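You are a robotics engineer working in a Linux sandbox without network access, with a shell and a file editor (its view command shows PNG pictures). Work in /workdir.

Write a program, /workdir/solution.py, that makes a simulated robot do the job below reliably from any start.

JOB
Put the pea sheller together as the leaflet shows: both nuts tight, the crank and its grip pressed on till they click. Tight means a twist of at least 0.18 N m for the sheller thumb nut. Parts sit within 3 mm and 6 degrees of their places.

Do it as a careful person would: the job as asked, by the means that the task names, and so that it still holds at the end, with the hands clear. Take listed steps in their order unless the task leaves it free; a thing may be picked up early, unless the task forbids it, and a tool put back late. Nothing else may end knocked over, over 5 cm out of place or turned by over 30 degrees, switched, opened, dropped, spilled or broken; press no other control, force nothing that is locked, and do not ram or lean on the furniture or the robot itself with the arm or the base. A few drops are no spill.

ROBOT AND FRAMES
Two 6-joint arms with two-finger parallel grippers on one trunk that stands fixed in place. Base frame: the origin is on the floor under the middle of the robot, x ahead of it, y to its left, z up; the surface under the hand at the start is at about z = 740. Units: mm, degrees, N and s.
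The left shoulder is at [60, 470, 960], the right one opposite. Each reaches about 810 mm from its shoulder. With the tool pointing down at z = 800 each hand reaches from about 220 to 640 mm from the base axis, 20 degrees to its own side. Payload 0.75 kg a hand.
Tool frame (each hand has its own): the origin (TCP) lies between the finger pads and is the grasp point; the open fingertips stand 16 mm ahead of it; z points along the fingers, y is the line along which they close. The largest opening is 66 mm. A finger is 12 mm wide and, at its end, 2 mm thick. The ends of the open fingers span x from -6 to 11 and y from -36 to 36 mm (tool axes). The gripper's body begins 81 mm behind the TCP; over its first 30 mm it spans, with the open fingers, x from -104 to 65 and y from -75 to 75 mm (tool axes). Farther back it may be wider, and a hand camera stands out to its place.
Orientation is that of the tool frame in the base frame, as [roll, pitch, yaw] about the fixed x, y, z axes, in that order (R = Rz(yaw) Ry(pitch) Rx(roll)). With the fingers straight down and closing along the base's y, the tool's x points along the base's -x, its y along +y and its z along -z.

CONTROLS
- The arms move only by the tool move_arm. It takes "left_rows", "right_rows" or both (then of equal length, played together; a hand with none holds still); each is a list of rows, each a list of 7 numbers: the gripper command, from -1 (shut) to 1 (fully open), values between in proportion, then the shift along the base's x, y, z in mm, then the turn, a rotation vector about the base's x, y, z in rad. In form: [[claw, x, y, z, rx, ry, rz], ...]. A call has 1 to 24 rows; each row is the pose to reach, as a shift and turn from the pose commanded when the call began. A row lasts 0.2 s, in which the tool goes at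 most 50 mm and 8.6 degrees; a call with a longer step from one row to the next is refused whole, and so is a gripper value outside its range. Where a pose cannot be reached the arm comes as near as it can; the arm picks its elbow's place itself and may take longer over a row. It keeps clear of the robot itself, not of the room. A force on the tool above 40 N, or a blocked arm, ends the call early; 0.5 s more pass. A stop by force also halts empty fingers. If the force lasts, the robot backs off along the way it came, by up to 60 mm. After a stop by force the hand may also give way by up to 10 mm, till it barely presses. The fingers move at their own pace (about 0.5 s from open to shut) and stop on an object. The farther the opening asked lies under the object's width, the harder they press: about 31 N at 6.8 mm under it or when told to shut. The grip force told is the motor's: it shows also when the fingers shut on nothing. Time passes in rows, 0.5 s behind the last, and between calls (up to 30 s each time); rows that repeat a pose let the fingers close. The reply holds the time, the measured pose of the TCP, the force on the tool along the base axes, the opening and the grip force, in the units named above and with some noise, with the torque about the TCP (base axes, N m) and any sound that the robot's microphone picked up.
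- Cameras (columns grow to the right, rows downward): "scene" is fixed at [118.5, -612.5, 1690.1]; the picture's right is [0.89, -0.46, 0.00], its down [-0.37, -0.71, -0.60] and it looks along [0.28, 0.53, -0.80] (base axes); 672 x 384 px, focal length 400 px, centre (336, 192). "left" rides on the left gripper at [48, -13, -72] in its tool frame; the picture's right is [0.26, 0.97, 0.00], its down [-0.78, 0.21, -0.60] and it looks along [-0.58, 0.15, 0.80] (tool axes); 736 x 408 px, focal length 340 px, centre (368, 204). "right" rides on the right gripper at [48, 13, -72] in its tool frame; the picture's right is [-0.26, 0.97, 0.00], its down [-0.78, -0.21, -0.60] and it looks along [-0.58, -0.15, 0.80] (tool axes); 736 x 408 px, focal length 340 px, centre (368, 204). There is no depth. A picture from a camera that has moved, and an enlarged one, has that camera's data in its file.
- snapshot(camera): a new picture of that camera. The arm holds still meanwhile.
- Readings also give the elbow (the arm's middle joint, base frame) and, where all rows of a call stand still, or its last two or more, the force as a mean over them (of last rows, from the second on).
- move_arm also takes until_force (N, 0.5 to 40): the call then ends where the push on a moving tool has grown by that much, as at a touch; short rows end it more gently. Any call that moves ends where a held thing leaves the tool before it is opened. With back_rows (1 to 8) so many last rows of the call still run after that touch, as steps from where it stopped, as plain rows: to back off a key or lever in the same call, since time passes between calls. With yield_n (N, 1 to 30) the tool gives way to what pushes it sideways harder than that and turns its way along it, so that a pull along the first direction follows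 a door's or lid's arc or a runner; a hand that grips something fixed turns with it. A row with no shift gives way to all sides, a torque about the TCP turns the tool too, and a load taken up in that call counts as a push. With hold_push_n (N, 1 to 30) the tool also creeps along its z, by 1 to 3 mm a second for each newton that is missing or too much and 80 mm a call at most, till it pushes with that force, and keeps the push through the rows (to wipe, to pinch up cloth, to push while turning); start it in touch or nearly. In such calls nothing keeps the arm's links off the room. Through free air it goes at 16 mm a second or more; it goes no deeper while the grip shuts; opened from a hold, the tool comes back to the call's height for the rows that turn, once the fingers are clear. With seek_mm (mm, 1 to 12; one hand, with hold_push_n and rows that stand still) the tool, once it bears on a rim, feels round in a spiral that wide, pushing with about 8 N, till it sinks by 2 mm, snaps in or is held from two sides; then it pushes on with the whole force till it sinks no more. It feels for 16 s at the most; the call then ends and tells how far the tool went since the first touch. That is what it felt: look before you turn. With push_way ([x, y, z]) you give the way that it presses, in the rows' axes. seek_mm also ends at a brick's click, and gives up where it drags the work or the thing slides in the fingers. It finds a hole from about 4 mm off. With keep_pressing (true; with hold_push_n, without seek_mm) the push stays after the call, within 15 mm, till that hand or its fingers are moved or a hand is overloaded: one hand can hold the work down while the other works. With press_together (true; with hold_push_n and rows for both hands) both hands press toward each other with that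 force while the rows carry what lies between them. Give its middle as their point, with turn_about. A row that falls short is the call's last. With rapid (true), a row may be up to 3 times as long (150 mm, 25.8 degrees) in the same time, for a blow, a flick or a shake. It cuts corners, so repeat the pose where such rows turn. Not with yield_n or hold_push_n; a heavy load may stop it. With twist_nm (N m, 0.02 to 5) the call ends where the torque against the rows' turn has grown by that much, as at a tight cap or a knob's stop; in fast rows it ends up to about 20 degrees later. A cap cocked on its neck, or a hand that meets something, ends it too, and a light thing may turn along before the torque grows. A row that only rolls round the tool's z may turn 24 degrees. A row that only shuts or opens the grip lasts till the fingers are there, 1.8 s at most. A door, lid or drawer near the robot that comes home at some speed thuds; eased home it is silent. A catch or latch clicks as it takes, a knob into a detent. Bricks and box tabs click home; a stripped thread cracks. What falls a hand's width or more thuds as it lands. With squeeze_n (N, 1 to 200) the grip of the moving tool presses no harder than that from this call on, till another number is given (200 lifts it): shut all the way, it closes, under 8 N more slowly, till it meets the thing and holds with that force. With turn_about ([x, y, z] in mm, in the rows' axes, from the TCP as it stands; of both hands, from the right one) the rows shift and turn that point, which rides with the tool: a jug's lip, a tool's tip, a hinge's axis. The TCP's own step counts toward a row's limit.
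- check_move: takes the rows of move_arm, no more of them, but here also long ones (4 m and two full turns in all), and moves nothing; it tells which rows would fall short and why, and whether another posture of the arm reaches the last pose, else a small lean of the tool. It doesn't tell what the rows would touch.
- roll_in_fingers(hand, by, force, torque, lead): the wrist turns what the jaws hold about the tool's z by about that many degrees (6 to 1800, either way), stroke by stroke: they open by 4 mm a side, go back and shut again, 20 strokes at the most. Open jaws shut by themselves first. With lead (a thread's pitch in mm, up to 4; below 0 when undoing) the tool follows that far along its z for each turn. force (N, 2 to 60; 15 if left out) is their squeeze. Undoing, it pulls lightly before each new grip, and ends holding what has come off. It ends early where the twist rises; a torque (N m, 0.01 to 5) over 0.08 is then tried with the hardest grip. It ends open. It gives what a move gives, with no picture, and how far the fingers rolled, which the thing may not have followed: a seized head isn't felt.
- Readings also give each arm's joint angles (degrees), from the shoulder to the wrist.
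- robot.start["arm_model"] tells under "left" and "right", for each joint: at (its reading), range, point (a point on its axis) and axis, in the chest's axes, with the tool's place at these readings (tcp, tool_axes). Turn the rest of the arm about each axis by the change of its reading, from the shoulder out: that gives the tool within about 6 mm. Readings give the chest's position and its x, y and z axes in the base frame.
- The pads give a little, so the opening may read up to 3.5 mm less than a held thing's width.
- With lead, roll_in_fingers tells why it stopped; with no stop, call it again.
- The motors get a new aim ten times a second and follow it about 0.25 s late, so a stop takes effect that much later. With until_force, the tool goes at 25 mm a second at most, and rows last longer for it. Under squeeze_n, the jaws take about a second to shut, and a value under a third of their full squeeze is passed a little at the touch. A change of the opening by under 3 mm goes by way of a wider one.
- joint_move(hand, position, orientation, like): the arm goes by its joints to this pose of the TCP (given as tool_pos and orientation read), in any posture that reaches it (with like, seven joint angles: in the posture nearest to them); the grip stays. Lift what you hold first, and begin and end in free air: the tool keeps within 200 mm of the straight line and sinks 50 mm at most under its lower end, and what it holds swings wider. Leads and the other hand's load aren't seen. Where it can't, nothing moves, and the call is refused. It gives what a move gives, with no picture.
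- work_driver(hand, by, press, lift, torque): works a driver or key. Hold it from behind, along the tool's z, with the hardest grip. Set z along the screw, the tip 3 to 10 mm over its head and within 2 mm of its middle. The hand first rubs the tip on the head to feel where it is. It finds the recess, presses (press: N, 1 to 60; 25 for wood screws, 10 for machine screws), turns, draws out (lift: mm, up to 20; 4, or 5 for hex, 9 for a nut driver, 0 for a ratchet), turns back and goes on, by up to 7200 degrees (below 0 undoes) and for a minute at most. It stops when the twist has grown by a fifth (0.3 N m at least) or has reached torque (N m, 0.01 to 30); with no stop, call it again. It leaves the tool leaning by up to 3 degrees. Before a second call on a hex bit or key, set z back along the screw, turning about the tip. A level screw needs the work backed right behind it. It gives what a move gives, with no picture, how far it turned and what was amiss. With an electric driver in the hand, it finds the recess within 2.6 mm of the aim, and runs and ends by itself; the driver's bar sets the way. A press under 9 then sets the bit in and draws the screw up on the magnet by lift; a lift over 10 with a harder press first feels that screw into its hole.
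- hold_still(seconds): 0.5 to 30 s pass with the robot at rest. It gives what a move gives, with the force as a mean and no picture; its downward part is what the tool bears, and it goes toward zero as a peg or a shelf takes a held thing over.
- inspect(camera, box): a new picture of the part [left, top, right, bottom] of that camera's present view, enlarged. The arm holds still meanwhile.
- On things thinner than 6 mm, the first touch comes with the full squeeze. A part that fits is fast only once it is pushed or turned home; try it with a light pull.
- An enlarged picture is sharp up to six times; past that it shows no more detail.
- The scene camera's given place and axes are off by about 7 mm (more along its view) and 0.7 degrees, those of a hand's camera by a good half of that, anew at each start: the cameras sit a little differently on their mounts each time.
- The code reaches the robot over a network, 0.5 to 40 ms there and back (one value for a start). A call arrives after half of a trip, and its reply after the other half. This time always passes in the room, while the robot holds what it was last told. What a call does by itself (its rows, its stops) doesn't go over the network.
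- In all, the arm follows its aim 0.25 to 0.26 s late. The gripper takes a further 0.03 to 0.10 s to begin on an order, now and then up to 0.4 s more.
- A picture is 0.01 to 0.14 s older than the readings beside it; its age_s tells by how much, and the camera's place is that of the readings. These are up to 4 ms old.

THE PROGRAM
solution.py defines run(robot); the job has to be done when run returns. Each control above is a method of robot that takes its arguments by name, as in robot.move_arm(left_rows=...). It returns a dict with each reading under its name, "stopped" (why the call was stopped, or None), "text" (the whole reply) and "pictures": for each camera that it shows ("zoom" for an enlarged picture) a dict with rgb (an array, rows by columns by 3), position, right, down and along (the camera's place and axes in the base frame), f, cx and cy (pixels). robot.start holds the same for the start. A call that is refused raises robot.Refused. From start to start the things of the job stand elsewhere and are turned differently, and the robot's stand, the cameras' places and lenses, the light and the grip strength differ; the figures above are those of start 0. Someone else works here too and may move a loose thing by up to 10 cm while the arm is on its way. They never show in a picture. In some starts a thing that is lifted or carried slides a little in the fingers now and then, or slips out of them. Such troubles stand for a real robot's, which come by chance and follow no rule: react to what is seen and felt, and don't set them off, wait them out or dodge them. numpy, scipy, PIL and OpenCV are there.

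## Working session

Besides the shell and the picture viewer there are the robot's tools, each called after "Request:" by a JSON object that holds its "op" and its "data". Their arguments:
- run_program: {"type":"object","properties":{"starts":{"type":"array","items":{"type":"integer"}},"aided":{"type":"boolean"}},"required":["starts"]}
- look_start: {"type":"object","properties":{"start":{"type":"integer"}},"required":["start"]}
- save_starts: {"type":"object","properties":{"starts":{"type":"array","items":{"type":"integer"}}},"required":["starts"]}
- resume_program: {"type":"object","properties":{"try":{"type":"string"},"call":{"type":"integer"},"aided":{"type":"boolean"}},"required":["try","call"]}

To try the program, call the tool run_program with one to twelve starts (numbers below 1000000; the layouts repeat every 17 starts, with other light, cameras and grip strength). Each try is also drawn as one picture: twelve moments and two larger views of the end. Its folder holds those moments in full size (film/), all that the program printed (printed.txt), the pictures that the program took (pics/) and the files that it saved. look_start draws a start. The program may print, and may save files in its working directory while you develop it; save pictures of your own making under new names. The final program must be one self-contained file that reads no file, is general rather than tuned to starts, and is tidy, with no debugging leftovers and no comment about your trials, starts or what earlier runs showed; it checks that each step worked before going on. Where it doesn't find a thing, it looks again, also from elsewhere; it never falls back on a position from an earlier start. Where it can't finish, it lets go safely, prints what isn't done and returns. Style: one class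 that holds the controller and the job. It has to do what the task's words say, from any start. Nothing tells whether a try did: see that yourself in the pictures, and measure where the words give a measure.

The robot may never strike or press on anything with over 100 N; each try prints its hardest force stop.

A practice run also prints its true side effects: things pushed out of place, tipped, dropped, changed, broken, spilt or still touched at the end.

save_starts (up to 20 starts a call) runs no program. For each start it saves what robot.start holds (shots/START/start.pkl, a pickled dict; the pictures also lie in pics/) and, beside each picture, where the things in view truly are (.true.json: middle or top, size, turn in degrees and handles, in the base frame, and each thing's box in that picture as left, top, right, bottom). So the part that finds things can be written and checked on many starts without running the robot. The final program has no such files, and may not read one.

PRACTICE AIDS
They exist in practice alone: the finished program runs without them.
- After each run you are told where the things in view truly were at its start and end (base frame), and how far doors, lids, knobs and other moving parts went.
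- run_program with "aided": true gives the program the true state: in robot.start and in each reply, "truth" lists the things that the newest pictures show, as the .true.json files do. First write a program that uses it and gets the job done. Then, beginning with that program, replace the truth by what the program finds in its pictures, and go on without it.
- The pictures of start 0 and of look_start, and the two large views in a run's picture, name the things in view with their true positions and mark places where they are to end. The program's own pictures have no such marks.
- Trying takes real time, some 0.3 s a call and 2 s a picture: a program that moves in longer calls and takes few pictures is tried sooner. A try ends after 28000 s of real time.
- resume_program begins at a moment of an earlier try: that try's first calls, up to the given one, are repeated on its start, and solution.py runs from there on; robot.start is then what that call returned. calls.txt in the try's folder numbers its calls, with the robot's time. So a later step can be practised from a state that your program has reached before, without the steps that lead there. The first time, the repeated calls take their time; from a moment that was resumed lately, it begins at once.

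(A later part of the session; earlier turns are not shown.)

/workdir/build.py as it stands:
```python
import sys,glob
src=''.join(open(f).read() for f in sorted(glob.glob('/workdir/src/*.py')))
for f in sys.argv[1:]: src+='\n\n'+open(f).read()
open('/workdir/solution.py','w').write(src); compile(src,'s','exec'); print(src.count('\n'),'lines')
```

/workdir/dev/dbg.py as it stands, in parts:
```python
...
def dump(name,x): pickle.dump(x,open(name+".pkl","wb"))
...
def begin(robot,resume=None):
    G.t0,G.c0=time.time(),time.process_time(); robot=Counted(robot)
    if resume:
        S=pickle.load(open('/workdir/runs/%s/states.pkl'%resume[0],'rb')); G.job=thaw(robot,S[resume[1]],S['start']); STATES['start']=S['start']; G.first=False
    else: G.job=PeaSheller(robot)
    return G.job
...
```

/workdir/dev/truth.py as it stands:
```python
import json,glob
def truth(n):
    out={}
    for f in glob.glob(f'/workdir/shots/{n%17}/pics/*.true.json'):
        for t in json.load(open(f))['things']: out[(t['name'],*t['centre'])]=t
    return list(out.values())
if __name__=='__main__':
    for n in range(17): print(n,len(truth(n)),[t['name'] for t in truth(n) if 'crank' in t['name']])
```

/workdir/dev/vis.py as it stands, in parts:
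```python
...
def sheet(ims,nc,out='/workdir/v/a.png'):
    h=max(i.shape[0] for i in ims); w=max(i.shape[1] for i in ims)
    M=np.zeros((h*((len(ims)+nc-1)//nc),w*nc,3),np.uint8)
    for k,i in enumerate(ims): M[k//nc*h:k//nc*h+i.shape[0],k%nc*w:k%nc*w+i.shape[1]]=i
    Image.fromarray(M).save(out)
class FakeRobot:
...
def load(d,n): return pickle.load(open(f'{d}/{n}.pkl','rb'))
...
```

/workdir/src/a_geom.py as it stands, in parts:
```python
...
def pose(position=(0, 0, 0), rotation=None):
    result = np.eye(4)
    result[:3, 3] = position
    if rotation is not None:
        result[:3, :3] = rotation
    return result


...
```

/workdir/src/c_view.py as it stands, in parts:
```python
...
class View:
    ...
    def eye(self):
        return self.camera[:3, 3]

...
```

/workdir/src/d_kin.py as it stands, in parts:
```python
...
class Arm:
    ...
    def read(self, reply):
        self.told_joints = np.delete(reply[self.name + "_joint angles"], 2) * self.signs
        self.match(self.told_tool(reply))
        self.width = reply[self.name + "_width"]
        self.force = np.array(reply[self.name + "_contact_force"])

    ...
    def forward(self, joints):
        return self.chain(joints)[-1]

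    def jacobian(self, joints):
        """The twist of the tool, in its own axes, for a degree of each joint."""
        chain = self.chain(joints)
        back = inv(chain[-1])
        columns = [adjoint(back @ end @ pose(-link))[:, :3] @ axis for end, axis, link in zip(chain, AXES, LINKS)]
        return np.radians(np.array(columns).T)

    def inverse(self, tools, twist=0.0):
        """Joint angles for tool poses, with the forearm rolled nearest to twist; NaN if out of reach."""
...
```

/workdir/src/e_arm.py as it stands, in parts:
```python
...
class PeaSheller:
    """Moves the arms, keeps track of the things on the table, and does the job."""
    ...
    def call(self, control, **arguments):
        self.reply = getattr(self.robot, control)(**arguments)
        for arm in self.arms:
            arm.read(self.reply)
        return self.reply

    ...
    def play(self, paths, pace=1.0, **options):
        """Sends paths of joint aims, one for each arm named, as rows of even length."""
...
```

View /workdir/v/a.png

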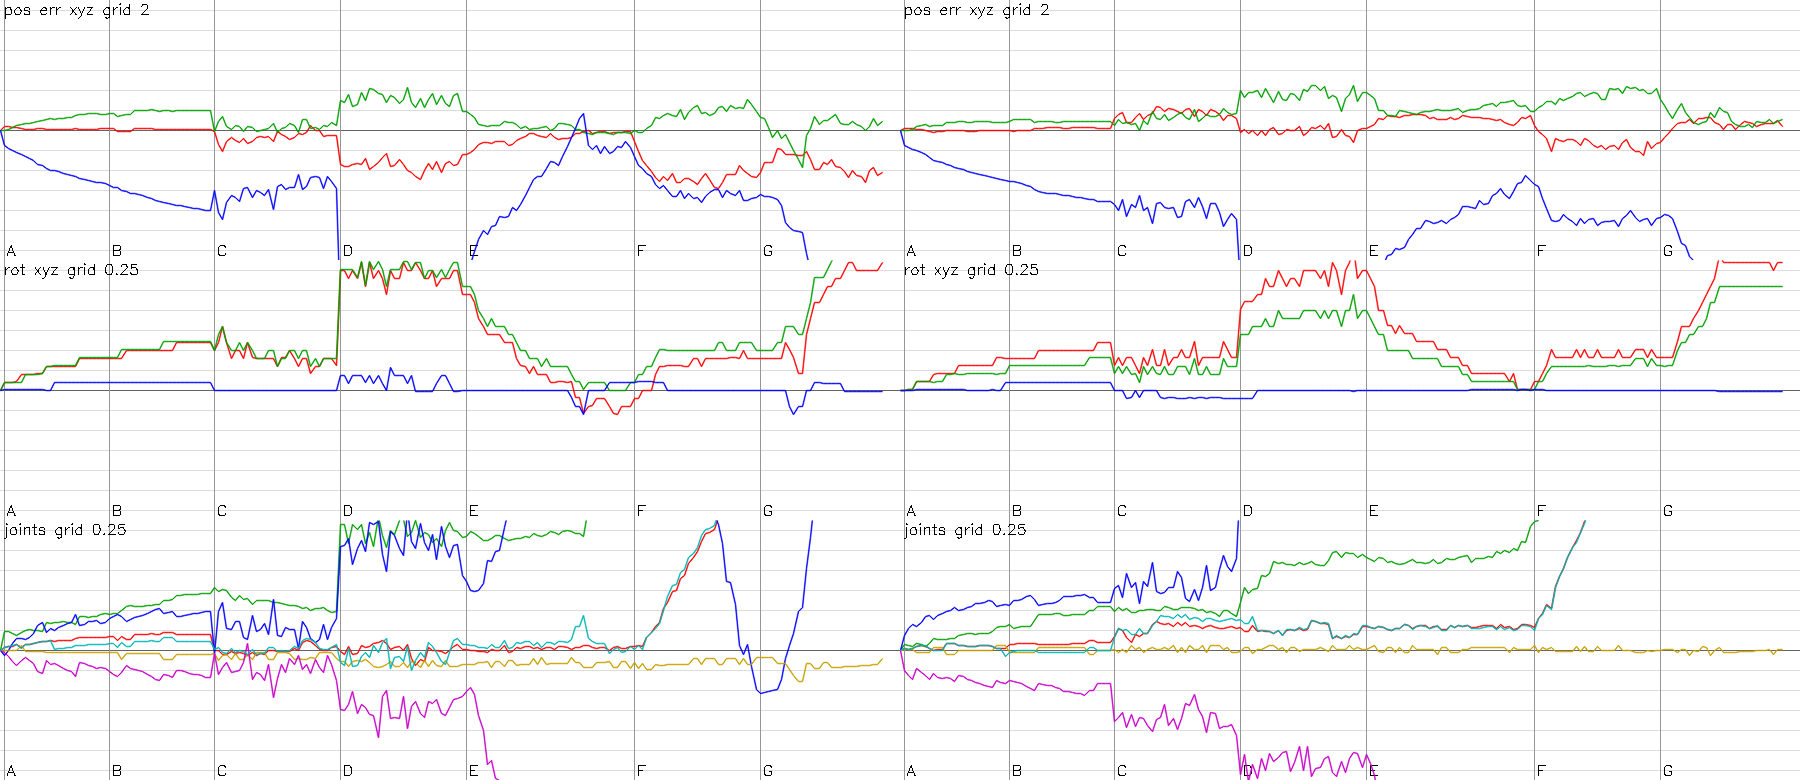

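```bash
cd /workdir; cat dev/mv.py dev/mv2.py; grep -n "settle" runs/015_start0/o.txt | head -40
```

```text
exec(open('/workdir/dev/vis.py').read())
M=load(sys.argv[1],'moves'); a,b=int(sys.argv[2]),int(sys.argv[3])
for m in M:
    if a<=m['call']<=b: print(m['call'],m['h'][0],'F' if m['free'] else '-','want',m['path'][-1]-m['q0'],'did',m['q1']-m['q0'],'lead',m['a1']+m['off']-m['q1'],'sag',m['sag'])
print(m['q1'])
exec(open('/workdir/dev/vis.py').read())
M=load(sys.argv[1],'moves'); h=sys.argv[2]; M=[m for m in M if m['h'][0]==h]
W,H=1500,150; im=np.full((H*7,W,3),255,np.uint8); j=PeaSheller(FakeRobot(0)); arm=j.arms[h=='r']
xs=np.linspace(20,W-10,len(M))
for k in range(6):
    for v in (-1,0,1): cv2.line(im,(0,int(H*k+H/2-v*H/(6 if k==1 else 4)-(H/4 if k==1 else 0))),(W,int(H*k+H/2-v*H/(6 if k==1 else 4)-(H/4 if k==1 else 0))),(200,200,200) if v else (120,120,120))
    for x,m in zip(xs,M):
        l=(m['a1']+m['off']-m['q1'])[k]; d=(m['q1']-m['q0'])[k]; last=m['path'][-1][k]-(m['path'][0][k] if len(m['path'])>1 else m['q0'][k])
        big=np.abs(m['q1']-m['q0']).max()>8
        s=np.sign(last) if big else (np.sign(d) if abs(d)>.15 else 0)
        cv2.circle(im,(int(x),int(H*k+H/2-l*H/(6 if k==1 else 4)-(H/4 if k==1 else 0))),4 if big else 2,{1:(255,0,0),-1:(0,0,255),0:(0,160,0)}[int(s)],-1)
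for x,m in zip(xs,M): cv2.circle(im,(int(x),int(H*7-(arm.forward(m['q1'])[2,3]-740)/3)),2,(0,0,0) if m['load'] is None else (255,0,255),-1)
for x,m in list(zip(xs,M))[::15]: cv2.putText(im,str(m['call']),(int(x),H*6+12),0,.4,(0,0,0))
Image.fromarray(im).save('v/a.png')
4:[245 255s]   settle False [-1.7 -2.4  0.9] [0.1 0.  0.2] n 3
15:[289 314s]   settle False [ 2.3 -4.1  1.9] [ 0.6 -0.8  0.1] n 8
25:[318 353s]   settle True [-0.1 -1.1  0.4] [ 0.1 -0.1 -0.1] n 1
32:[349 393s]   settle True [ 0.4 -0.2  0.5] [0.4 0.  0.3] n 8
43:[386 433s]   settle True [-0.3  0.7 -0.2] [0.2 0.3 0.3] n 7
47:[400 446s]   settle False [-1.5  0.4  1.5] [0.4 0.8 0.1] n 8
49:[408 454s]   settle True [-0.2  0.2  0.9] [0.3 0.2 0.1] n 4
60:[447 498s]   settle True [ 0.9 -0.4 -0.7] [0.7 0.6 0.1] n 8
67:[468 524s]   settle False [-1.  -5.3  3. ] [-0.7 -0.3  0.1] n 4
72:[483 546s]   settle True [-0.3  0.1  0.4] [-0.2 -0.   0.1] n 4
83:[513 579s]   settle True [-0.5 -0.4 -0.4] [ 0.1 -0.3 -0.1] n 3
94:[548 615s]   settle False [-0.5  0.9  1.8] [-0.5  1.   0.2] n 8
98:[558 625s]   settle True [0.5 0.4 1. ] [-0.3  0.3  0.2] n 4
109:[585 656s]   settle True [-0.  -0.5  0.1] [-0.1  0.   0.1] n 2
```

```bash
cd /workdir; python3 dev/mv.py runs/015_start0 238 250; python3 dev/mv.py runs/015_start0 279 290;  python3 dev/mv.py runs/015_start0 460 470; python3 dev/mv.py runs/015_start0 538 549
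```

```text
238 l F want [-32.11  70.32 -63.5   -8.82   5.97 -31.35] did [-32.04  69.85 -61.03  -8.46   4.96 -31.38] lead [-0.11  1.18 -2.63  0.09  0.86 -0.03] sag [ 0.04  0.7   0.19  0.54 -0.42  0.04]
240 l F want [-0.53  0.61  2.01 -0.52 -3.56  0.42] did [-0.51  0.61  1.91 -0.39 -4.11  0.31] lead [-0.13  1.17 -1.81 -0.05  0.87  0.28] sag [-0.03  1.18 -2.27  0.19  0.59  0.07]
241 l F want [-0.06  0.    0.    0.    0.66  0.  ] did [-0.1   0.29 -0.76 -0.02  1.36  0.25] lead [-0.09 -0.44 -1.44  0.11  0.55 -0.1 ] sag [-0.04  1.17 -2.2   0.09  0.97  0.15]
242 l - want [-0.19  0.07  3.06 -0.22 -3.37  0.05] did [-0.23  0.61  2.21 -0.25 -3.88  0.16] lead [-0.05  0.63 -0.99  0.02  0.73  0.04] sag [-0.02  1.17 -2.2   0.09  0.49  0.15]
243 l F want [0.06 0.   0.   0.   1.37 0.  ] did [ 0.07  0.02 -0.85  0.01  1.47 -0.04] lead [ 0.06 -0.16 -1.35  0.08  0.65  0.19] sag [-0.02  1.17 -2.2   0.09  0.49  0.15]
244 l F want [0.   0.   0.73 0.   0.   0.  ] did [-0.    0.03 -0.07  0.    0.03 -0.  ] lead [-0.02 -0.18 -1.04  0.09  0.38  0.15] sag [-0.02  1.17 -2.2   0.09  0.41  0.15]
245 l F want [0.   0.   0.75 0.   0.   0.  ] did [ 0.03 -0.05  0.52 -0.07 -0.39  0.1 ] lead [-0.05 -0.1  -1.06  0.16  0.81  0.05] sag [-0.02  1.17 -1.64  0.09  0.41  0.15]
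247 r F want [ 75.    65.66 -58.12 -38.4  -27.82  93.85] did [ 75.65  66.19 -57.29 -38.97 -28.65  94.46] lead [-0.25  0.39 -0.69  0.16  0.34 -0.49] sag [ 0.32  0.92 -0.22 -0.31 -0.22  0.02]
249 r F want [-1.3   1.72  0.11  0.15 -2.47 -0.37] did [-1.34  1.96  0.06  0.14 -2.17 -0.2 ] lead [-0.37  0.15 -0.64  0.37  0.03 -0.86] sag [-0.33  0.39 -1.05  0.26  0.61 -0.59]
250 r F want [ 0.   -0.17  0.    0.   -0.31 -0.16] did [-0.02  0.05 -0.51  0.09 -0.23 -0.65] lead [-0.28 -2.67 -0.51  0.18  0.04 -0.32] sag [-0.3   0.22 -1.02  0.27  0.4  -0.71]
[-46.69  33.41  68.02 -12.56  88.45 -44.83]
281 r F want [-0.02  0.06  0.85  0.42 -1.43 -0.86] did [ 0.01  0.01  1.9   0.27 -2.08 -0.9 ] lead [ 0.27 -0.14 -0.6  -0.34 -0.15  0.21] sag [ 0.3  -0.19  0.1  -0.59 -0.53  0.27]
282 r F want [ 0.    0.   -0.99  0.    0.62  0.2 ] did [ 0.02  0.16 -1.59  0.07  0.99  0.23] lead [ 0.28 -1.84 -0.4  -0.56 -0.18  0.37] sag [ 0.3  -0.16 -0.64 -0.49 -0.08  0.3 ]
283 r F want [ 0.    0.    0.18  0.    0.   -0.22] did [ 0.1  -0.13  0.58 -0.03 -0.35 -0.16] lead [ 0.2  -1.55 -0.26 -0.45  0.01  0.12] sag [ 0.3  -0.16 -0.22 -0.49 -0.34  0.28]
284 r F want [-0.12  0.    0.    0.    0.    0.  ] did [ 0.02  0.14 -0.36  0.01  0.09 -0.04] lead [ 0.08 -1.82 -0.14 -0.49 -0.42  0.28] sag [ 0.3  -0.16 -0.5  -0.49 -0.34  0.24]
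285 r F want [-0.14  0.    0.    0.    0.19  0.  ] did [-0.04 -0.07  0.09  0.09 -0.09 -0.07] lead [ 0.01 -1.62 -0.59 -0.57  0.21  0.31] sag [ 0.2  -0.16 -0.5  -0.49 -0.34  0.24]
286 r F want [-0.13  0.    0.    0.    0.23  0.  ] did [ 0.02 -0.1   0.15 -0.07 -0.13  0.03] lead [-0.11 -1.59 -0.65 -0.41  0.49  0.21] sag [ 0.12 -0.16 -0.5  -0.49 -0.14  0.24]
287 r F want [-0.12  0.    0.    0.    0.26  0.  ] did [-0.17  0.22 -1.71 -0.19  1.65  0.04] lead [-0.01 -1.9   1.21 -0.29 -1.02  0.2 ] sag [ 0.02 -0.16 -0.5  -0.49  0.11  0.24]
288 r F want [ 0.    0.    1.42  0.31 -1.21  0.  ] did [-0.16  0.09 -0.34  0.35 -0.41  0.08] lead [ 0.21 -1.78  1.62 -0.43 -1.93  0.16] sag [ 0.05 -0.16 -0.5  -0.49 -0.87  0.24]
289 r F want [ 0.14  0.    1.57  0.   -0.64  0.  ] did [ 0.01 -0.17  1.64  0.   -1.68 -0.14] lead [ 0.26 -1.51  1.02 -0.52 -0.66  0.37] sag [ 0.05 -0.16  0.73 -0.51 -1.42  0.24]
290 r - want [ 0.16  0.75  0.82  0.02 -0.59 -0.16] did [ 0.03  0.54  1.24  0.05 -1.08 -0.09] lead [ 0.36  0.06  0.62 -0.55 -0.48  0.07] sag [ 0.14 -0.16  0.68 -0.51 -0.7   0.24]
[-46.69  33.41  68.02 -12.56  88.45 -44.83]
462 l F want [ -0.1   11.08   5.69   0.83 -16.11  -4.42] did [ -0.02  10.65   6.82   0.73 -16.7   -4.88] lead [-0.05  0.54 -0.75  0.63 -0.55 -0.06] sag [ 0.11  0.12  0.02  0.43 -0.86 -0.43]
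464 l F want [ 0.41  1.54  0.61  0.35 -2.58  0.25] did [ 0.45  1.77  0.55  0.19 -2.35  0.29] lead [ 0.07  0.31 -0.69  0.79 -0.78  0.1 ] sag [ 0.03  0.54 -1.11  0.53 -0.28  0.04]
465 l F want [ 0.   -0.24  0.    0.   -0.16  0.  ] did [ 0.06 -0.04 -0.5  -0.05 -0.19  0.31] lead [-0.06 -2.47 -0.57  0.69 -0.68 -0.3 ] sag [ 0.01  0.38 -1.07  0.64 -0.44  0.01]
466 l F want [-0.07  0.    0.    0.    0.63 -0.13] did [-0.02 -0.05 -0.39  0.08  0.86 -0.  ] lead [-0.13 -1.03 -0.68  0.56 -0.37 -0.22] sag [ 0.01  0.24 -1.07  0.64 -0.42  0.01]
467 l F want [ 0.    0.    0.75  0.   -0.72 -0.17] did [ 0.02  0.03 -0.32 -0.03  0.05  0.1 ] lead [-0.05 -1.11  0.37  0.68 -1.61 -0.46] sag [-0.03  0.24 -1.07  0.64 -0.57 -0.08]
468 l F want [ 0.    0.    1.03  0.   -0.72 -0.24] did [ 0.01  0.05  0.16  0.13 -0.85 -0.01] lead [-0.04 -1.14  0.91  0.52 -1.25 -0.6 ] sag [-0.03  0.24 -0.32  0.64 -1.11 -0.28]
469 l - want [ 0.46  1.54  2.17  0.38 -2.94 -0.69] did [ 0.52  1.67  2.61  0.41 -3.44 -0.76] lead [-0.01  0.12  0.21  0.71 -0.79 -0.46] sag [-0.03  0.24  0.29  0.64 -1.02 -0.43]
470 l F want [-0.08  0.   -0.67  0.    0.77  0.  ] did [-0.09  0.07 -0.17 -0.06  0.82  0.18] lead [-0.1  -1.15 -0.57  0.71 -0.8  -0.61] sag [-0.03  0.24  0.29  0.64 -1.02 -0.43]
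[-46.69  33.41  68.02 -12.56  88.45 -44.83]
540 l F want [ 0.37  0.77 -0.9  -0.9   0.08  0.15] did [ 0.21  0.58 -0.65 -0.82  0.05  0.04] lead [ 0.48  1.28 -3.56 -0.31  1.57  0.73] sag [ 0.24  1.09 -2.95 -0.13  1.27  0.52]
541 l F want [ 0.13  0.    0.    0.   -0.15  0.  ] did [ 0.05  0.13 -0.81  0.03  0.02  0.05] lead [ 0.51 -0.34 -2.32 -0.21  0.84  0.55] sag [ 0.35  1.22 -3.12 -0.19  1.29  0.59]
542 l F want [0.06 0.   0.62 0.   0.   0.  ] did [ 0.23 -0.01 -0.02 -0.15  0.2   0.35] lead [ 0.32 -0.2  -2.12 -0.04  0.97  0.24] sag [ 0.41  1.22 -3.12 -0.19  1.17  0.59]
543 l F want [-0.11  0.37  0.    0.    0.34 -0.18] did [ 0.04  1.09 -1.11 -0.11  1.07 -0.03] lead [ 0.06  0.5  -1.56 -0.08  0.7   0.34] sag [ 0.29  1.22 -2.67 -0.19  1.17  0.59]
544 l F want [-0.13 -0.14  0.    0.    0.24  0.  ] did [-0.01 -0.11 -1.25 -0.32  0.47  0.63] lead [-0.01 -2.17 -1.43  0.13  0.7  -0.14] sag [ 0.18  0.72 -2.67 -0.19  0.65  0.48]
545 l F want [ 0.    0.    1.03  0.    0.   -0.42] did [-0.01  0.06 -0.08 -0.15 -0.32 -0.08] lead [ 0.11 -0.8  -1.2  -0.04  0.82  0.04] sag [ 0.1   0.7  -2.67 -0.19  0.49  0.48]
546 l F want [ 0.    0.    1.1   0.19  0.28 -0.33] did [ 0.01  0.02  0.8   0.1   0.09 -0.34] lead [ 0.09 -0.75 -1.24  0.    0.95  0.15] sag [ 0.1   0.7  -1.9  -0.19  0.49  0.24]
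547 l F want [0.   0.   0.41 0.   0.   0.  ] did [ 0.02  0.02  0.27 -0.09 -0.27  0.05] lead [ 0.08 -0.75 -1.19 -0.03  0.89  0.2 ] sag [ 0.1   0.7  -1.69 -0.13  0.62  0.25]
548 l F want [0.   0.   0.   0.   0.45 0.  ] did [-0.01 -0.01 -0.4  -0.15  0.86  0.23] lead [ 0.11 -0.72 -1.19  0.02  0.49  0.02] sag [ 0.1   0.7  -1.59 -0.13  0.62  0.25]
549 l - want [-0.15 -0.7   3.82  0.85 -3.79 -1.2 ] did [-0.1  -0.75  2.45  0.63 -3.48 -0.89] lead [-0.03 -2.12  0.14  0.2  -0.24 -0.16] sag [ 0.1   0.7  -1.59 -0.13  0.34  0.25]
[-46.69  33.41  68.02 -12.56  88.45 -44.83]
```

```bash
cd /workdir; ls runs/015_start0; sed -n 279,291p runs/015_start0/calls.txt | cut -c1-420; sed -n 539,549p runs/015_start0/calls.txt | cut -c1-420
```

```text
calls.txt
film
film.png
moves.pkl
o.txt
pics
printed.txt
shots.pkl
solution.py
states.pkl
279 307.0 s snapshot
280 307.1 s inspect
281 308.2 s move_arm
282 309.2 s move_arm
283 309.9 s move_arm
284 310.6 s move_arm
285 311.4 s move_arm
286 312.1 s move_arm
287 312.8 s move_arm
288 313.5 s move_arm
289 314.3 s move_arm
290 316.0 s move_arm
291 316.7 s move_arm
539 607.3 s inspect
540 608.7 s move_arm
541 609.5 s move_arm
542 610.2 s move_arm
543 611.1 s move_arm
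544 612.3 s move_arm
545 613.2 s move_arm
546 613.9 s move_arm
547 614.6 s move_arm
548 615.4 s move_arm
549 617.0 s move_arm
```

```bash
cd /workdir; cat > dev/e8.py <<'E'
def run(robot):
    j=begin(robot); arm=j.arms[0]; R=[]
    def rec(tag): R.append((tag,j.reply['t'],arm.told_joints.copy(),arm.aim.copy(),arm.force.copy()))
    goal=pose((420,100,900),np.diag([-1.,1,-1]))
    j.call('joint_move',hand='left',position=[420,100,900],orientation=[180,0,180]); print(j.reply['text'][:400])
    arm.aim=arm.inverse(goal); q=arm.aim.copy(); rec('s')
    def go(tag,d):
        j.play({arm:(q+d)[None]},0.3); rec(tag)
    E=np.eye(6)
    for tag,l in (('a',0),('b',-1),('c',1),('d',0)):
        for k in range(14): go(tag,E[1]*l+E[5]*0.05*(-1)**k)
    for tag,jt,st in (('e',4,.2),('f',2,.2),('g',1,.3),('h',0,.08)):
        for v in [*range(1,9),*range(8,-9,-1),*range(-8,1)]: go(tag,E[jt]*v*st+E[5]*0.01*len(R)%0.05)
    for k in range(24): go('i',E[1]*(-1)**k)
    dump('R',R)
E
python3 build.py dev/dbg.py dev/e8.py
```

```text
2053 lines
```

Request:
{"op": "run_program", "data": {"starts": [0]}}

```text
start 0: the program ran to its end; ended at 163 s after 217 calls; force stops 0; side effects: none; picture: runs/017_start0/film.png
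truly, at the start (base frame, mm): sheller frame middle [366.0, 42.0, 822.0], turned 86.0 degrees; bronze bearing fork middle [443.0, 428.0, 773.0], turned -78.0 degrees; black pressure block middle [278.0, 320.0, 757.0], turned 76.0 degrees; roller spring middle [336.0, 244.0, 758.0], turned 102.0 degrees; tin pod guide middle [513.0, -118.0, 754.0], turned 3.0 degrees; bronze bearing fork middle [374.0, 163.0, 764.0], turned -1.0 degrees; black pressure block middle [519.0, 229.0, 761.0], turned -68.0 degrees; roller spring middle [349.0, 510.0, 749.0], turned -177.0 degrees; tin pod guide middle [565.0, -230.0, 763.0], turned -90.0 degrees; white pea catcher middle [319.0, -194.0, 764.0], turned 77.0 degrees; yellow hull catcher middle [557.0, 61.0, 755.0], turned 71.0 degrees; green drive roller middle [565.0, 328.0, 766.0], turned -176.0 degrees; cream top roller middle [500.0, 340.0, 766.0], turned -167.0 degrees; blue bridge plate middle [475.0, -442.0, 759.0], turned 62.0 degrees; sheller thumb nut middle [494.0, 170.0, 753.0], turned -76.0 degrees; sheller thumb nut middle [469.0, 234.0, 757.0], turned -173.0 degrees
truly, at the end (base frame, mm): sheller frame middle [366.0, 42.0, 822.0], turned 86.0 degrees; bronze bearing fork middle [443.0, 428.0, 773.0], turned -78.0 degrees; black pressure block middle [278.0, 320.0, 757.0], turned 76.0 degrees; roller spring middle [336.0, 244.0, 758.0], turned 102.0 degrees; tin pod guide middle [513.0, -118.0, 754.0], turned 3.0 degrees; bronze bearing fork middle [374.0, 163.0, 764.0], turned -1.0 degrees; black pressure block middle [519.0, 229.0, 761.0], turned -68.0 degrees; roller spring middle [349.0, 510.0, 749.0], turned -177.0 degrees; tin pod guide middle [565.0, -230.0, 763.0], turned -90.0 degrees; white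 pea catcher middle [319.0, -194.0, 764.0], turned 77.0 degrees; yellow hull catcher middle [557.0, 61.0, 755.0], turned 71.0 degrees; green drive roller middle [565.0, 328.0, 766.0], turned -176.0 degrees; cream top roller middle [500.0, 340.0, 766.0], turned -167.0 degrees; blue bridge plate middle [475.0, -442.0, 759.0], turned 62.0 degrees; sheller thumb nut middle [494.0, 170.0, 753.0], turned -76.0 degrees; sheller thumb nut middle [469.0, 234.0, 757.0], turned -173.0 degrees
t: 1.3
left_tool_pos: [414.9, 102.8, 893.9]
left_orientation: [179.0, -0.9, -179.7]
left_contact_force: [-5.1, 5.0, -1.0]
left_moment: [0.06, 0.1, -0.01]
left_width: 66.2
left_finger_force: 0.0
left_joint angles: [46.0, 36.1, 0.0, 68.1, 0.0, 77.2, 46.2]
left_elbow: [215.1, 307.2, 1166.0]
right_tool_pos: [397.8, -229.9, 1005.9]
right_orientation: [-179.6, -0.5, -179.9]
right_contact_force: [1.0, 0.
```

```bash
cd /workdir; cat > dev/t17.py <<'E'
exec(open('/workdir/dev/vis.py').read())
R=load(sys.argv[1],'R'); q=np.array([r[2] for r in R]); a=np.array([r[3] for r in R]); tags=[r[0] for r in R]; F=np.array([r[4] for r in R])
W=1700; ims=[]; xs=np.linspace(10,W-10,len(R))
for k,sc in ((0,60),(1,30),(2,35),(4,35)):
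    im=np.full((220,W,3),255,np.uint8)
    for g in np.arange(-4,4.1,.5): cv2.line(im,(0,int(110-g*sc)),(W,int(110-g*sc)),(225,225,225) if g else (120,120,120))
    for i in range(1,len(tags)):
        if tags[i]!=tags[i-1]: cv2.line(im,(int(xs[i]),0),(int(xs[i]),220),(150,150,150),1); cv2.putText(im,tags[i],(int(xs[i])+2,215),0,.5,(0,0,0))
    for Y,c in ((a,(255,0,0)),(q,(0,0,255))): cv2.polylines(im,[np.c_[xs,110-(Y[:,k]-a[0,k])*sc].astype(np.int32)],False,c,1,cv2.LINE_AA)
    cv2.putText(im,'J%d aim red, grid .5'%(k+1),(3,14),0,.5,(0,0,0)); ims.append(im)
sheet(ims,1)
E
python3 dev/t17.py runs/017_start0
```

```text
(no output)
```

View /workdir/v/a.png

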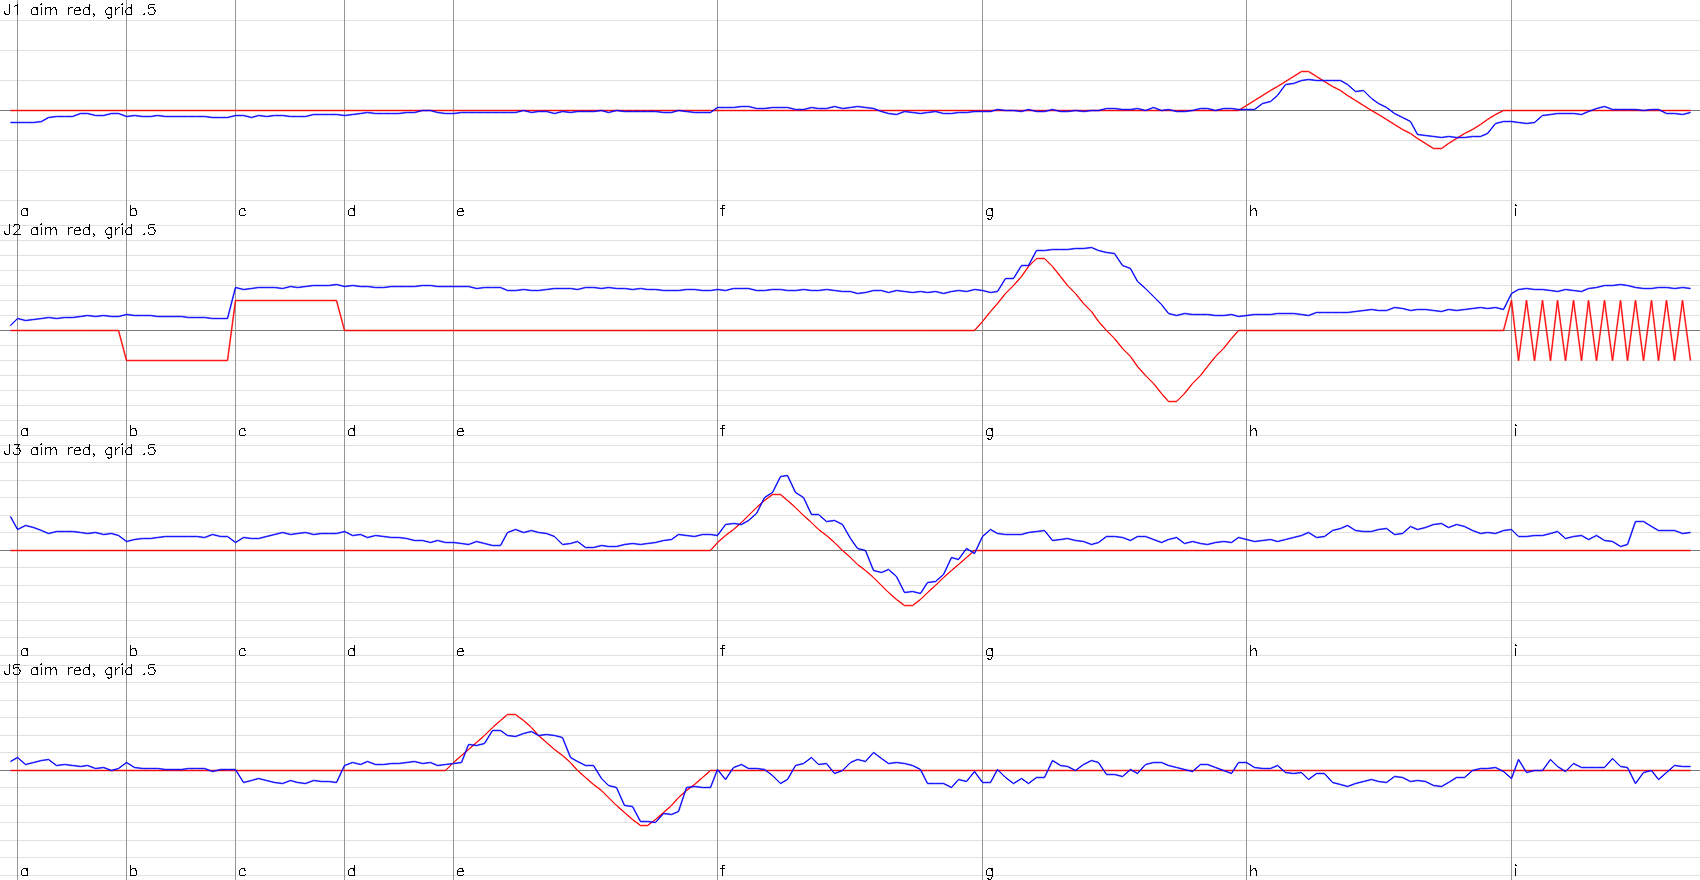

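```bash
cd /workdir; cat > dev/t18.py <<'E'
exec(open('/workdir/dev/vis.py').read())
rows=[]
for d in glob.glob('runs/015_*'):
    for m in load(d,'moves'):
        w=m['path'][-1]-m['q0']; did=m['q1']-m['q0']
        if m['free'] and np.abs(w).max()<2.5: rows.append((m['q1'][2],*(did-w)))
        if d.endswith('start0') and m['call'] in (241,287,466,543,400): print(m['call'],m['q1'])
rows=np.array(rows)
for lo,hi in ((20,35),(35,45),(45,55),(55,70),(70,90),(90,160)):
    r=rows[(rows[:,0]>=lo)&(rows[:,0]<hi)]; print(lo,hi,len(r),np.sqrt((r[:,1:]**2).mean(0)) if len(r) else '')
E
python3 dev/t18.py
```

```text
241 [-41.86  47.66  57.52  -9.88  86.47 -39.91]
287 [ 50.25  64.37  33.66   9.79  70.78 -43.22]
400 [-65.97  42.63  49.29  13.88  81.39 -67.67]
466 [-20.61  48.06  66.59  14.77  71.45  63.49]
543 [-65.04  47.    46.74  14.16  81.65 -66.87]
20 35 4 [0.1  0.17 1.26 0.1  0.97 0.08]
35 45 5 [0.11 0.1  0.54 0.09 0.39 0.05]
45 55 34 [0.07 0.24 0.48 0.14 0.31 0.21]
55 70 21 [0.1  0.11 0.63 0.13 0.3  0.16]
70 90 50 [0.08 0.14 0.21 0.15 0.28 0.21]
90 160 42 [0.14 0.11 0.21 0.24 0.21 0.33]
```

```bash
cd /workdir; cat > dev/t19.py <<'E'
exec(open('/workdir/dev/vis.py').read())
R=load('runs/017_start0','R'); q=np.array([r[2] for r in R]); a=np.array([r[3] for r in R]); F=np.array([r[4] for r in R])
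j=PeaSheller(FakeRobot(0)); arm=j.arms[0]
tau=np.array([(arm.forward(x)[:3,:3]@arm.jacobian(x)[3:]).T@f*57.3/1000 for x,f in zip(q,F)])
ims=[]
for k in (0,1,2,4):
    l=(a-q)[:,k]; c=np.polyfit(l,tau[:,k],1); print(k+1,c,np.std(tau[:,k]-np.polyval(c,l)),np.std(l),np.std(tau[:,k]))
    im=np.full((400,400,3),255,np.uint8)
    for x,y in zip(l,tau[:,k]): cv2.circle(im,(int(200+180*(x-l.mean())/np.abs(l-l.mean()).max()),int(200-180*(y-tau[:,k].mean())/np.abs(tau[:,k]-tau[:,k].mean()).max())),2,(0,0,0),-1)
    ims.append(im)
sheet(ims,4)
print(F[:14],tau[:14])
E
python3 dev/t19.py
```

```text
1 [-0.81  0.01] 0.2545893912805281 0.08423333263652232 0.26367720977754383
2 [-0.21 -0.19] 0.5786124075852704 0.6776583368562946 0.5964245268285245
3 [-1.82 -0.58] 0.9620757415121314 0.1801859685576974 1.016193354182495
5 [-0.91  0.09] 0.622550523601027 0.2389618874402519 0.6595386057036703
[[-5.1  5.  -1. ]
 [-4.2  4.7  0.4]
 [-3.9  3.8 -0.2]
 [-4.7  3.7 -0.7]
 [-4.1  3.6  0.6]
 [-2.8  2.6 -0.7]
 [-2.6  1.1  0.5]
 [-1.3  0.8  0.6]
 [-3.1  2.1  0.3]
 [-3.9  3.3  0. ]
 [-3.2  3.9  0. ]
 [-2.6  3.8  0.1]
 [-5.6  5.  -1. ]
 [-4.3  4.2  0.2]] [[-0.1   0.98  2.24 -0.04  1.42  0.  ]
 [ 0.13  0.21  1.61  0.05  1.26  0.  ]
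 [-0.08  0.46  1.55 -0.03  1.09  0.  ]
 [-0.41  0.75  1.82 -0.16  1.18 -0.  ]
 [-0.23  0.05  1.31 -0.09  1.09  0.  ]
 [-0.1   0.61  1.24 -0.04  0.76 -0.  ]
 [-0.56 -0.08  0.57 -0.21  0.52 -0.  ]
 [-0.19 -0.21  0.23 -0.07  0.3   0.  ]
 [-0.39  0.09  0.91 -0.15  0.73  0.  ]
 [-0.25  0.34  1.39 -0.1   1.02  0.  ]
 [ 0.22  0.33  1.37  0.08  1.    0.  ]
 [ 0.4   0.25  1.21  0.15  0.91  0.  ]
 [-0.27  1.01  2.33 -0.11  1.49 -0.  ]
 [-0.08  0.3   1.58 -0.03  1.2  -0.  ]]
```

View /workdir/v/a.png

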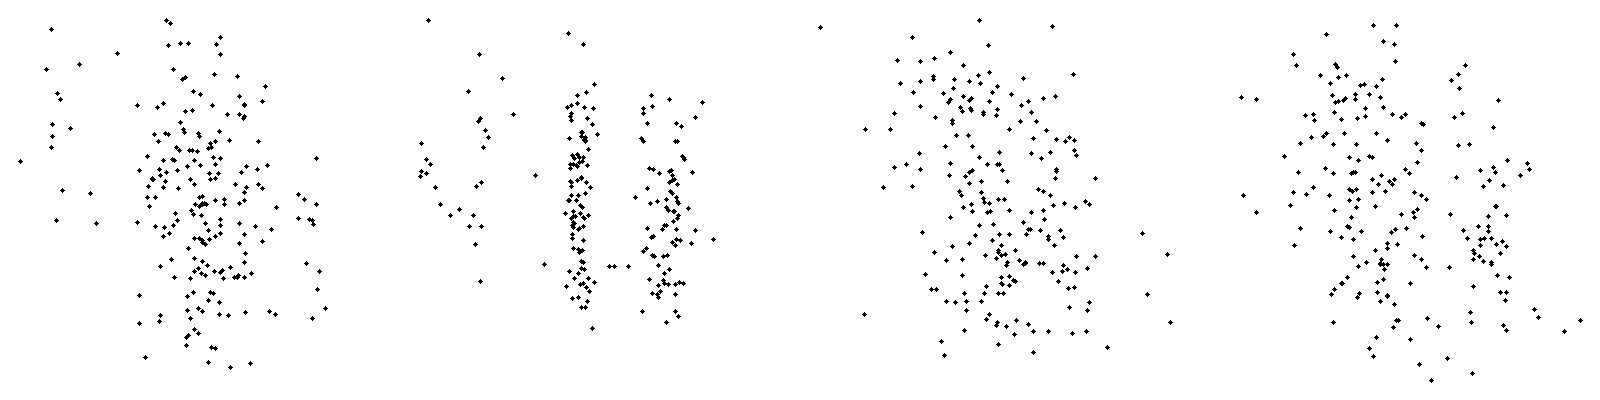

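```bash
cd /workdir; cut -c1-230 runs/015_start0/o.txt | sed -n 1,125p
```

```text
===== [236 242s] surveyed cpu 103 wall 544
missing []
[239 249s]   sight 0.54 686 [ 0.1  0.   0.  -0.   0.8  0.1] v 180
[245 255s]   settle False [-1.7 -2.4  0.9] [0.1 0.  0.2] n 3
[248 265s]   sight 0.61 1927 [ 0.   0.  -0.  -0.5  0.4 -0.1] v 181
[264 282s]   sight 0.59 738 [-0.  -0.   0.   0.3 -0.2  0.1] v 182
[265 282s]   sight 0.63 1803 [-0.   0.   0.  -0.1 -0.6  0.1] v 183
[265 282s] tow from [364.   44.8 740.4] 86.67 goal [345.   33.  740.4] got [345.5  32.1 740.7] 90.38
===== [265 282s] white pea catcher cpu 112 wall 581
[269 291s] prepare white pea catcher right at [ 318.1 -194.1  764.5] moved [-0.3 -0.4  0.3] tilt 0.4 m 0.83 w 2.8 way [-0.3  0.  -1. ] spot None v 184
[276 299s] pick width 1.9 fit 0.75 552.5 [ 1.   2.6 -1.6] hold-nom [-0.  -0.2  0.   0.4  0.   0.7]
[277 299s] gauge 0.63 372 d [-0.  -0.2  0.4  0.7 -0.  -1. ] w 1.9 v 186
[279 307s]   sight 0.66 157 [-0.  -0.   0.   0.4 -0.1 -0. ] v 187
[280 307s] gauge 0.6 372 d [-0.   0.1  0.   0.  -0.   0. ] w 1.9 v 188
[289 314s]   settle False [ 2.3 -4.1  1.9] [ 0.6 -0.8  0.1] n 8
[290 316s] push short 0.26 err [-0.5 -1.5  0.3] [ 0.2 -0.2  0.2] F [ 2.3  1.4 11.7] calls 1
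[293 319s] push short 1.37 err [ 0.6 -1.6  1.4] [ 0.3 -0.3  0. ] F [-6.7 -9.   8.6] calls 3
[299 324s]   sight 0.57 1618 [ 0.   0.1  0.  -0.8  0.1 -0.2] v 190
[300 324s] misfit white pea catcher 0.64 1.56 2.4 v 191
===== [300 324s] yellow hull catcher cpu 119 wall 625
[304 333s] prepare yellow hull catcher left at [554.4  65.4 754.9] moved [ 0.3  2.7 -0.1] tilt 0.3 m 0.85 w 2.8 way [ 0.  -0.5 -0.9] spot [395.2 298.3 749.6] v 192
[313 346s] pick width 2.2 fit 0.62 635.0 [ 0.5  1.2 -1.1] hold-nom [-0.  -0.3  0.  -0.4  0.  -0.2]
[314 346s] gauge 0.62 490 d [-0.2  0.1 -0.2  0.1 -0.2 -1.3] w 2.2 v 194
[316 350s] gauge 0.5 498 d [-0.5 -0.1 -0.5  0.2  0.3 -0.2] w 2.2 v 195
[318 353s]   settle True [-0.1 -1.1  0.4] [ 0.1 -0.1 -0.1] n 1
[320 355s] push short 0.69 err [-0.3 -0.5  0.7] [ 0.  -0.   0.1] F [-3.7  3.4  7.3] calls 2
[326 364s] prepare yellow hull catcher left at [394.8 298.  764.6] moved [-0.7  0.1  0.7] tilt 0.5 m 0.84 w 2.8 way [ 0.  0. -1.] spot None v 196
[336 374s] pick width 1.7 fit 0.73 667.5 [ 0.4 -0.2 -1.9] hold-nom [-0.   0.5 -0.   0.3  0.  -0.2]
[337 374s] gauge 0.7 468 d [ 0.1  0.1 -0.2  0.6  0.1 -0.5] w 1.7 v 198
[339 386s]   sight 0.62 370 [ 0.  -0.   0.   0.2  0.2 -0.4] v 199
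[340 386s] gauge 0.72 468 d [-0.2  0.2 -0.2 -0.1 -0.  -0.1] w 1.7 v 200
[349 393s]   settle True [ 0.4 -0.2  0.5] [0.4 0.  0.3] n 8
[351 395s] push short 0.45 err [-0.  -1.4  0.4] [-0.1 -0.4  0.1] F [-2.4  6.3  5. ] calls 2
[354 397s] push short 0.84 err [-0.8 -1.5  0.8] [-0.2 -0.2 -0. ] F [-3.7  7.7  9.3] calls 3
[361 404s]   sight 0.62 2657 [-0.  -0.  -0.1  0.7 -0.2 -0.2] v 202
[362 404s] misfit yellow hull catcher 0.59 2.36 4.39 v 203
===== [362 404s] bearing fork cpu 134 wall 706
[364 408s] prepare bearing fork left at [370.  167.1 764.9] moved [ 1.4  2.2 -0.3] tilt 0.1 m 0.74 w 20 way [ 0.  -0.3 -1. ] spot None v 204
[374 419s] pick width 18.9 fit 0.74 573.0 [ 0.5 -1.3 -1.5] hold-nom [-0.   0.3 -0.   0.3  0.  -0. ]
[375 419s] gauge 0.77 424 d [-0.2  0.2  0.3 -0.8  0.2 -0.5] w 18.9 v 206
[377 425s]   sight 0.63 1764 [-0.   0.  -0.  -0.1 -0.1  0.1] v 207
[378 425s] gauge 0.71 422 d [ 0.1  0.1  0.1 -0.1  0.   0.3] w 18.9 v 208
[386 433s]   settle True [-0.3  0.7 -0.2] [0.2 0.3 0.3] n 7
[388 436s] push short 4.44 err [-3.3 -1.   4.4] [ 0.9 -0.5  0.3] F [ 3.2 -8.5  2.7] calls 2
[390 437s]   sight 0.63 1782 [-0.  -0.  -0.   0.1 -0.3  0.1] v 209
[391 437s] gauge 0.69 423 d [-0.2  0.5 -0.1 -0.   0.   0. ] w 18.9 v 210
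[400 446s]   settle False [-1.5  0.4  1.5] [0.4 0.8 0.1] n 8
[402 449s] push short 4.55 err [-2.3 -1.4  4.6] [ 1.2 -0.5 -0.3] F [-2.2  4.3  3.9] calls 2
[408 454s]   settle True [-0.2  0.2  0.9] [0.3 0.2 0.1] n 4
[410 456s] push short -3.71 err [-0.5 -0.1 -3.7] [ 0.4 -0.1  0.1] F [ 3.9 -7.7  2.9] calls 2
[412 460s] push short 0.04 err [-0.6 -0.3  0. ] [ 0.4 -0.2  0.1] F [-3.2  4.8 -0.2] calls 2
[419 466s]   sight 0.59 1853 [ 0.  -0.   0.  -0.1  0.3 -0. ] v 212
[420 466s] misfit bearing fork 0.71 2.29 1.19 v 213
===== [420 466s] bearing fork cpu 141 wall 773
[422 471s] prepare bearing fork left at [436.  432.4 773.8] moved [-0.5 -0.1  0. ] tilt 0.3 m 0.78 w 20 way [ 0.  0. -1.] spot None v 214
[433 482s] pick width 18.9 fit 0.68 594.0 [ 0.7  0.4 -1.1] hold-nom [-0.  -0.4 -0.  -2.   0.  -1.1]
[434 482s] gauge 0.71 398 d [-0.4  0.5  0.6 -0.4  0.2 -0.3] w 18.9 v 216
[437 491s]   sight 0.54 1894 [ 0.  -0.  -0.  -0.2 -0.  -0. ] v 217
[438 491s] gauge 0.75 399 d [-0.1 -0.2 -0.4  0.3 -0.1 -0.4] w 18.9 v 218
[447 498s]   settle True [ 0.9 -0.4 -0.7] [0.7 0.6 0.1] n 8
[448 500s] push short -0.97 err [-0.7 -0.2 -1. ] [ 0.2  0.3 -0.1] F [-0.1 -0.6  2. ] calls 1
[450 504s] push short -0.05 err [-0.1  0.1 -0. ] [-0.1  0.2  0. ] F [-4.   6.2  2.9] calls 2
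[457 510s]   sight 0.59 1668 [-0.  -0.   0.   0.3 -0.3 -0. ] v 220
[458 510s] misfit bearing fork 0.75 1.03 0.35 v 221
===== [458 510s] green roller cpu 146 wall 814
[460 516s] prepare green roller left at [560.  333.6 766.5] moved [-1.3  2.1 -0. ] tilt 90.2 m 0.74 w 30 way [-1.   0.  -0.3] spot None v 222
[468 524s]   settle False [-1.  -5.3  3. ] [-0.7 -0.3  0.1] n 4
[473 530s] pick width 29.2 fit 0.73 592.0 [-0.2 -0.  -1.7] hold-nom [-0.  -0.2  0.  -0.2  0.  -0.1]
[474 530s] gauge 0.77 499 d [ 0.   0.5 -0.1  0.8  0.2 -1. ] w 29.2 v 224
[477 540s]   sight 0.48 423 [-0.1 -0.   0.1 -0.3 -0.8 -0.2] v 225
[478 540s] gauge 0.75 497 d [ 0.   0.1 -0.   0.   0.  -0.1] w 29.2 v 226
[483 546s]   settle True [-0.3  0.1  0.4] [-0.2 -0.   0.1] n 4
[484 547s] push short 0.49 err [-0.2  0.7  0.5] [-0.2  0.2  0.1] F [ 1.  -1.3  0. ] calls 1
[486 550s] push short -0.32 err [-0.   0.2 -0.3] [-0.1  0.2  0.2] F [-5.7  6.3  0.9] calls 2
[493 556s]   sight 0.56 2220 [ 0.   0.   0.  -0.1  0.1  0.1] v 228
[494 556s] misfit green roller 0.73 1.6 0.81 v 229
===== [494 556s] cream roller cpu 153 wall 851
[496 561s] prepare cream roller left at [494.2 345.  766.9] moved [-1.9  1.6  0.5] tilt 90.1 m 0.73 w 30 way [-1.  0. -0.] spot None v 230
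[505 570s] pick width 29.2 fit 0.73 493.0 [ 0.2 -0.3 -0.4] hold-nom [-0.  -0.4 -0.   0.9  0.  -0.4]
[506 570s] gauge 0.6 488 d [-0.  -0.3 -0.1 -0.2 -0.  -0.2] w 29.2 v 232
[508 575s]   sight 0.47 448 [ 0.   0.  -0.  -0.2  0.2 -0.1] v 233
[509 575s] gauge 0.73 488 d [-0.   0.4 -0.   0.2 -0.1 -0.5] w 29.2 v 234
[513 579s]   settle True [-0.5 -0.4 -0.4] [ 0.1 -0.3 -0.1] n 3
[515 582s] push short -0.19 err [ 0.9 -0.7 -0.2] [ 0.1 -0.  -0. ] F [ 0.2 -0.8  0. ] calls 2
[517 583s] push short 0.49 err [-0.8 -1.   0.5] [ 0.3  0.5 -0.1] F [-0.4  0.9  0.1] calls 2
[524 590s]   sight 0.5 2236 [ 0.  -0.1 -0.   0.5  0.4 -0. ] v 236
[525 590s] misfit cream roller 0.64 1.58 0.24 v 237
===== [525 590s] pressure block cpu 159 wall 885
[527 594s] prepare pressure block left at [512.3 233.7 761.7] moved [-3.3  1.6  0.2] tilt 0.4 m 0.79 w 20 way [ 0.   0.3 -1. ] spot None v 238
[535 604s] pick width 18.9 fit 0.69 343.2 [ 1.1  0.8 -0.8] hold-nom [-0.  -0.5  0.   0.5 -0.   1. ]
[536 604s] gauge 0.61 251 d [ 0.8  1.2 -0.5 -0.1  0.2  0.1] w 18.9 v 240
[538 607s]   sight 0.59 1072 [ 0.   0.1 -0.  -0.4  0.5 -0.2] v 241
[539 607s] gauge 0.62 250 d [ 0.2 -0.6  0.2  0.1  0.  -0. ] w 18.9 v 242
[548 615s]   settle False [-0.5  0.9  1.8] [-0.5  1.   0.2] n 8
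[550 619s] push short 7.18 err [-4.  -1.7  7.2] [ 1.3 -0.9 -0.1] F [-4.6  7.7  9.6] calls 2
[552 620s]   sight 0.6 1069 [-0.   0.   0.   0.3 -0.2 -0. ] v 243
[553 620s] gauge 0.6 257 d [-1.2  0.9  0.2  0.8 -0.1  2.5] w 18.9 v 244
[558 625s]   settle True [0.5 0.4 1. ] [-0.3  0.3  0.2] n 4
[559 627s] push short -1.06 err [ 0.2 -1.1 -1.1] [0.  0.  0.3] F [-1.4  1.9  0.5] calls 1
[560 629s] push short 0.11 err [-0.3 -1.   0.1] [-0.  -0.1  0.2] F [-0.3 -1.   5. ] calls 1
[567 634s]   sight 0.6 1488 [ 0.  -0.1 -0.   0.5  0.3  0.1] v 246
[568 634s] misfit pressure block 0.67 0.8 2.58 v 247
===== [568 634s] pressure block cpu 165 wall 936
[570 638s] prepare pressure block left at [270.  321.7 757.2] moved [-2.  -0.2 -0.6] tilt 20.5 m 0.76 w 20 way [ 0.   0.3 -1. ] spot None v 248
[578 648s] pick width 19.0 fit 0.7 254.4 [ 0.8 -0.1 -0.5] hold-nom [ 0.   0.5  0.   0.3 -0.  -0.5]
[579 648s] gauge 0.62 247 d [-1.3 -0.8 -0.3 -0.7  0.2 -2.1] w 19.0 v 250
[581 653s]   sight 0.43 838 [ 0.  -0.1  0.   0.4  0.3 -0.3] v 251
[582 653s] gauge 0.6 248 d [-0.1 -0.4 -0.2 -0.1 -0.  -0.1] w 19.0 v 252
[585 656s]   settle True [-0.  -0.5  0.1] [-0.1  0.   0.1] n 2
[587 658s] push short -0.22 err [-0.1 -0.8 -0.2] [ 0.3 -0.2  0.1] F [0.7 0.1 2.1] calls 2
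[589 661s] push short 0.28 err [-0.3 -1.   0.3] [ 0.2 -0.2  0.1] F [ 1.9 -0.4  7.5] calls 2
[596 667s]   sight 0.41 1120 None v 254
Traceback (most recent call last):
  File "solution.py", line 2048, in run
    if seat.thing is None: mark(j,seat.kind.name); j.install(seat)
                                                   ~~~~~~~~~^^^^^^
  File "solution.py", line 1942, in install
    self.recover(setback)
    ~~~~~~~~~~~~^^^^^^^^^
  File "solution.py", line 1935, in recover
    raise setback
  File "solution.py", line 1940, in install
    self.fit_part(seat, moves)
    ~~~~~~~~~~~~~^^^^^^^^^^^^^
  File "solution.py", line 1931, in fit_part
```

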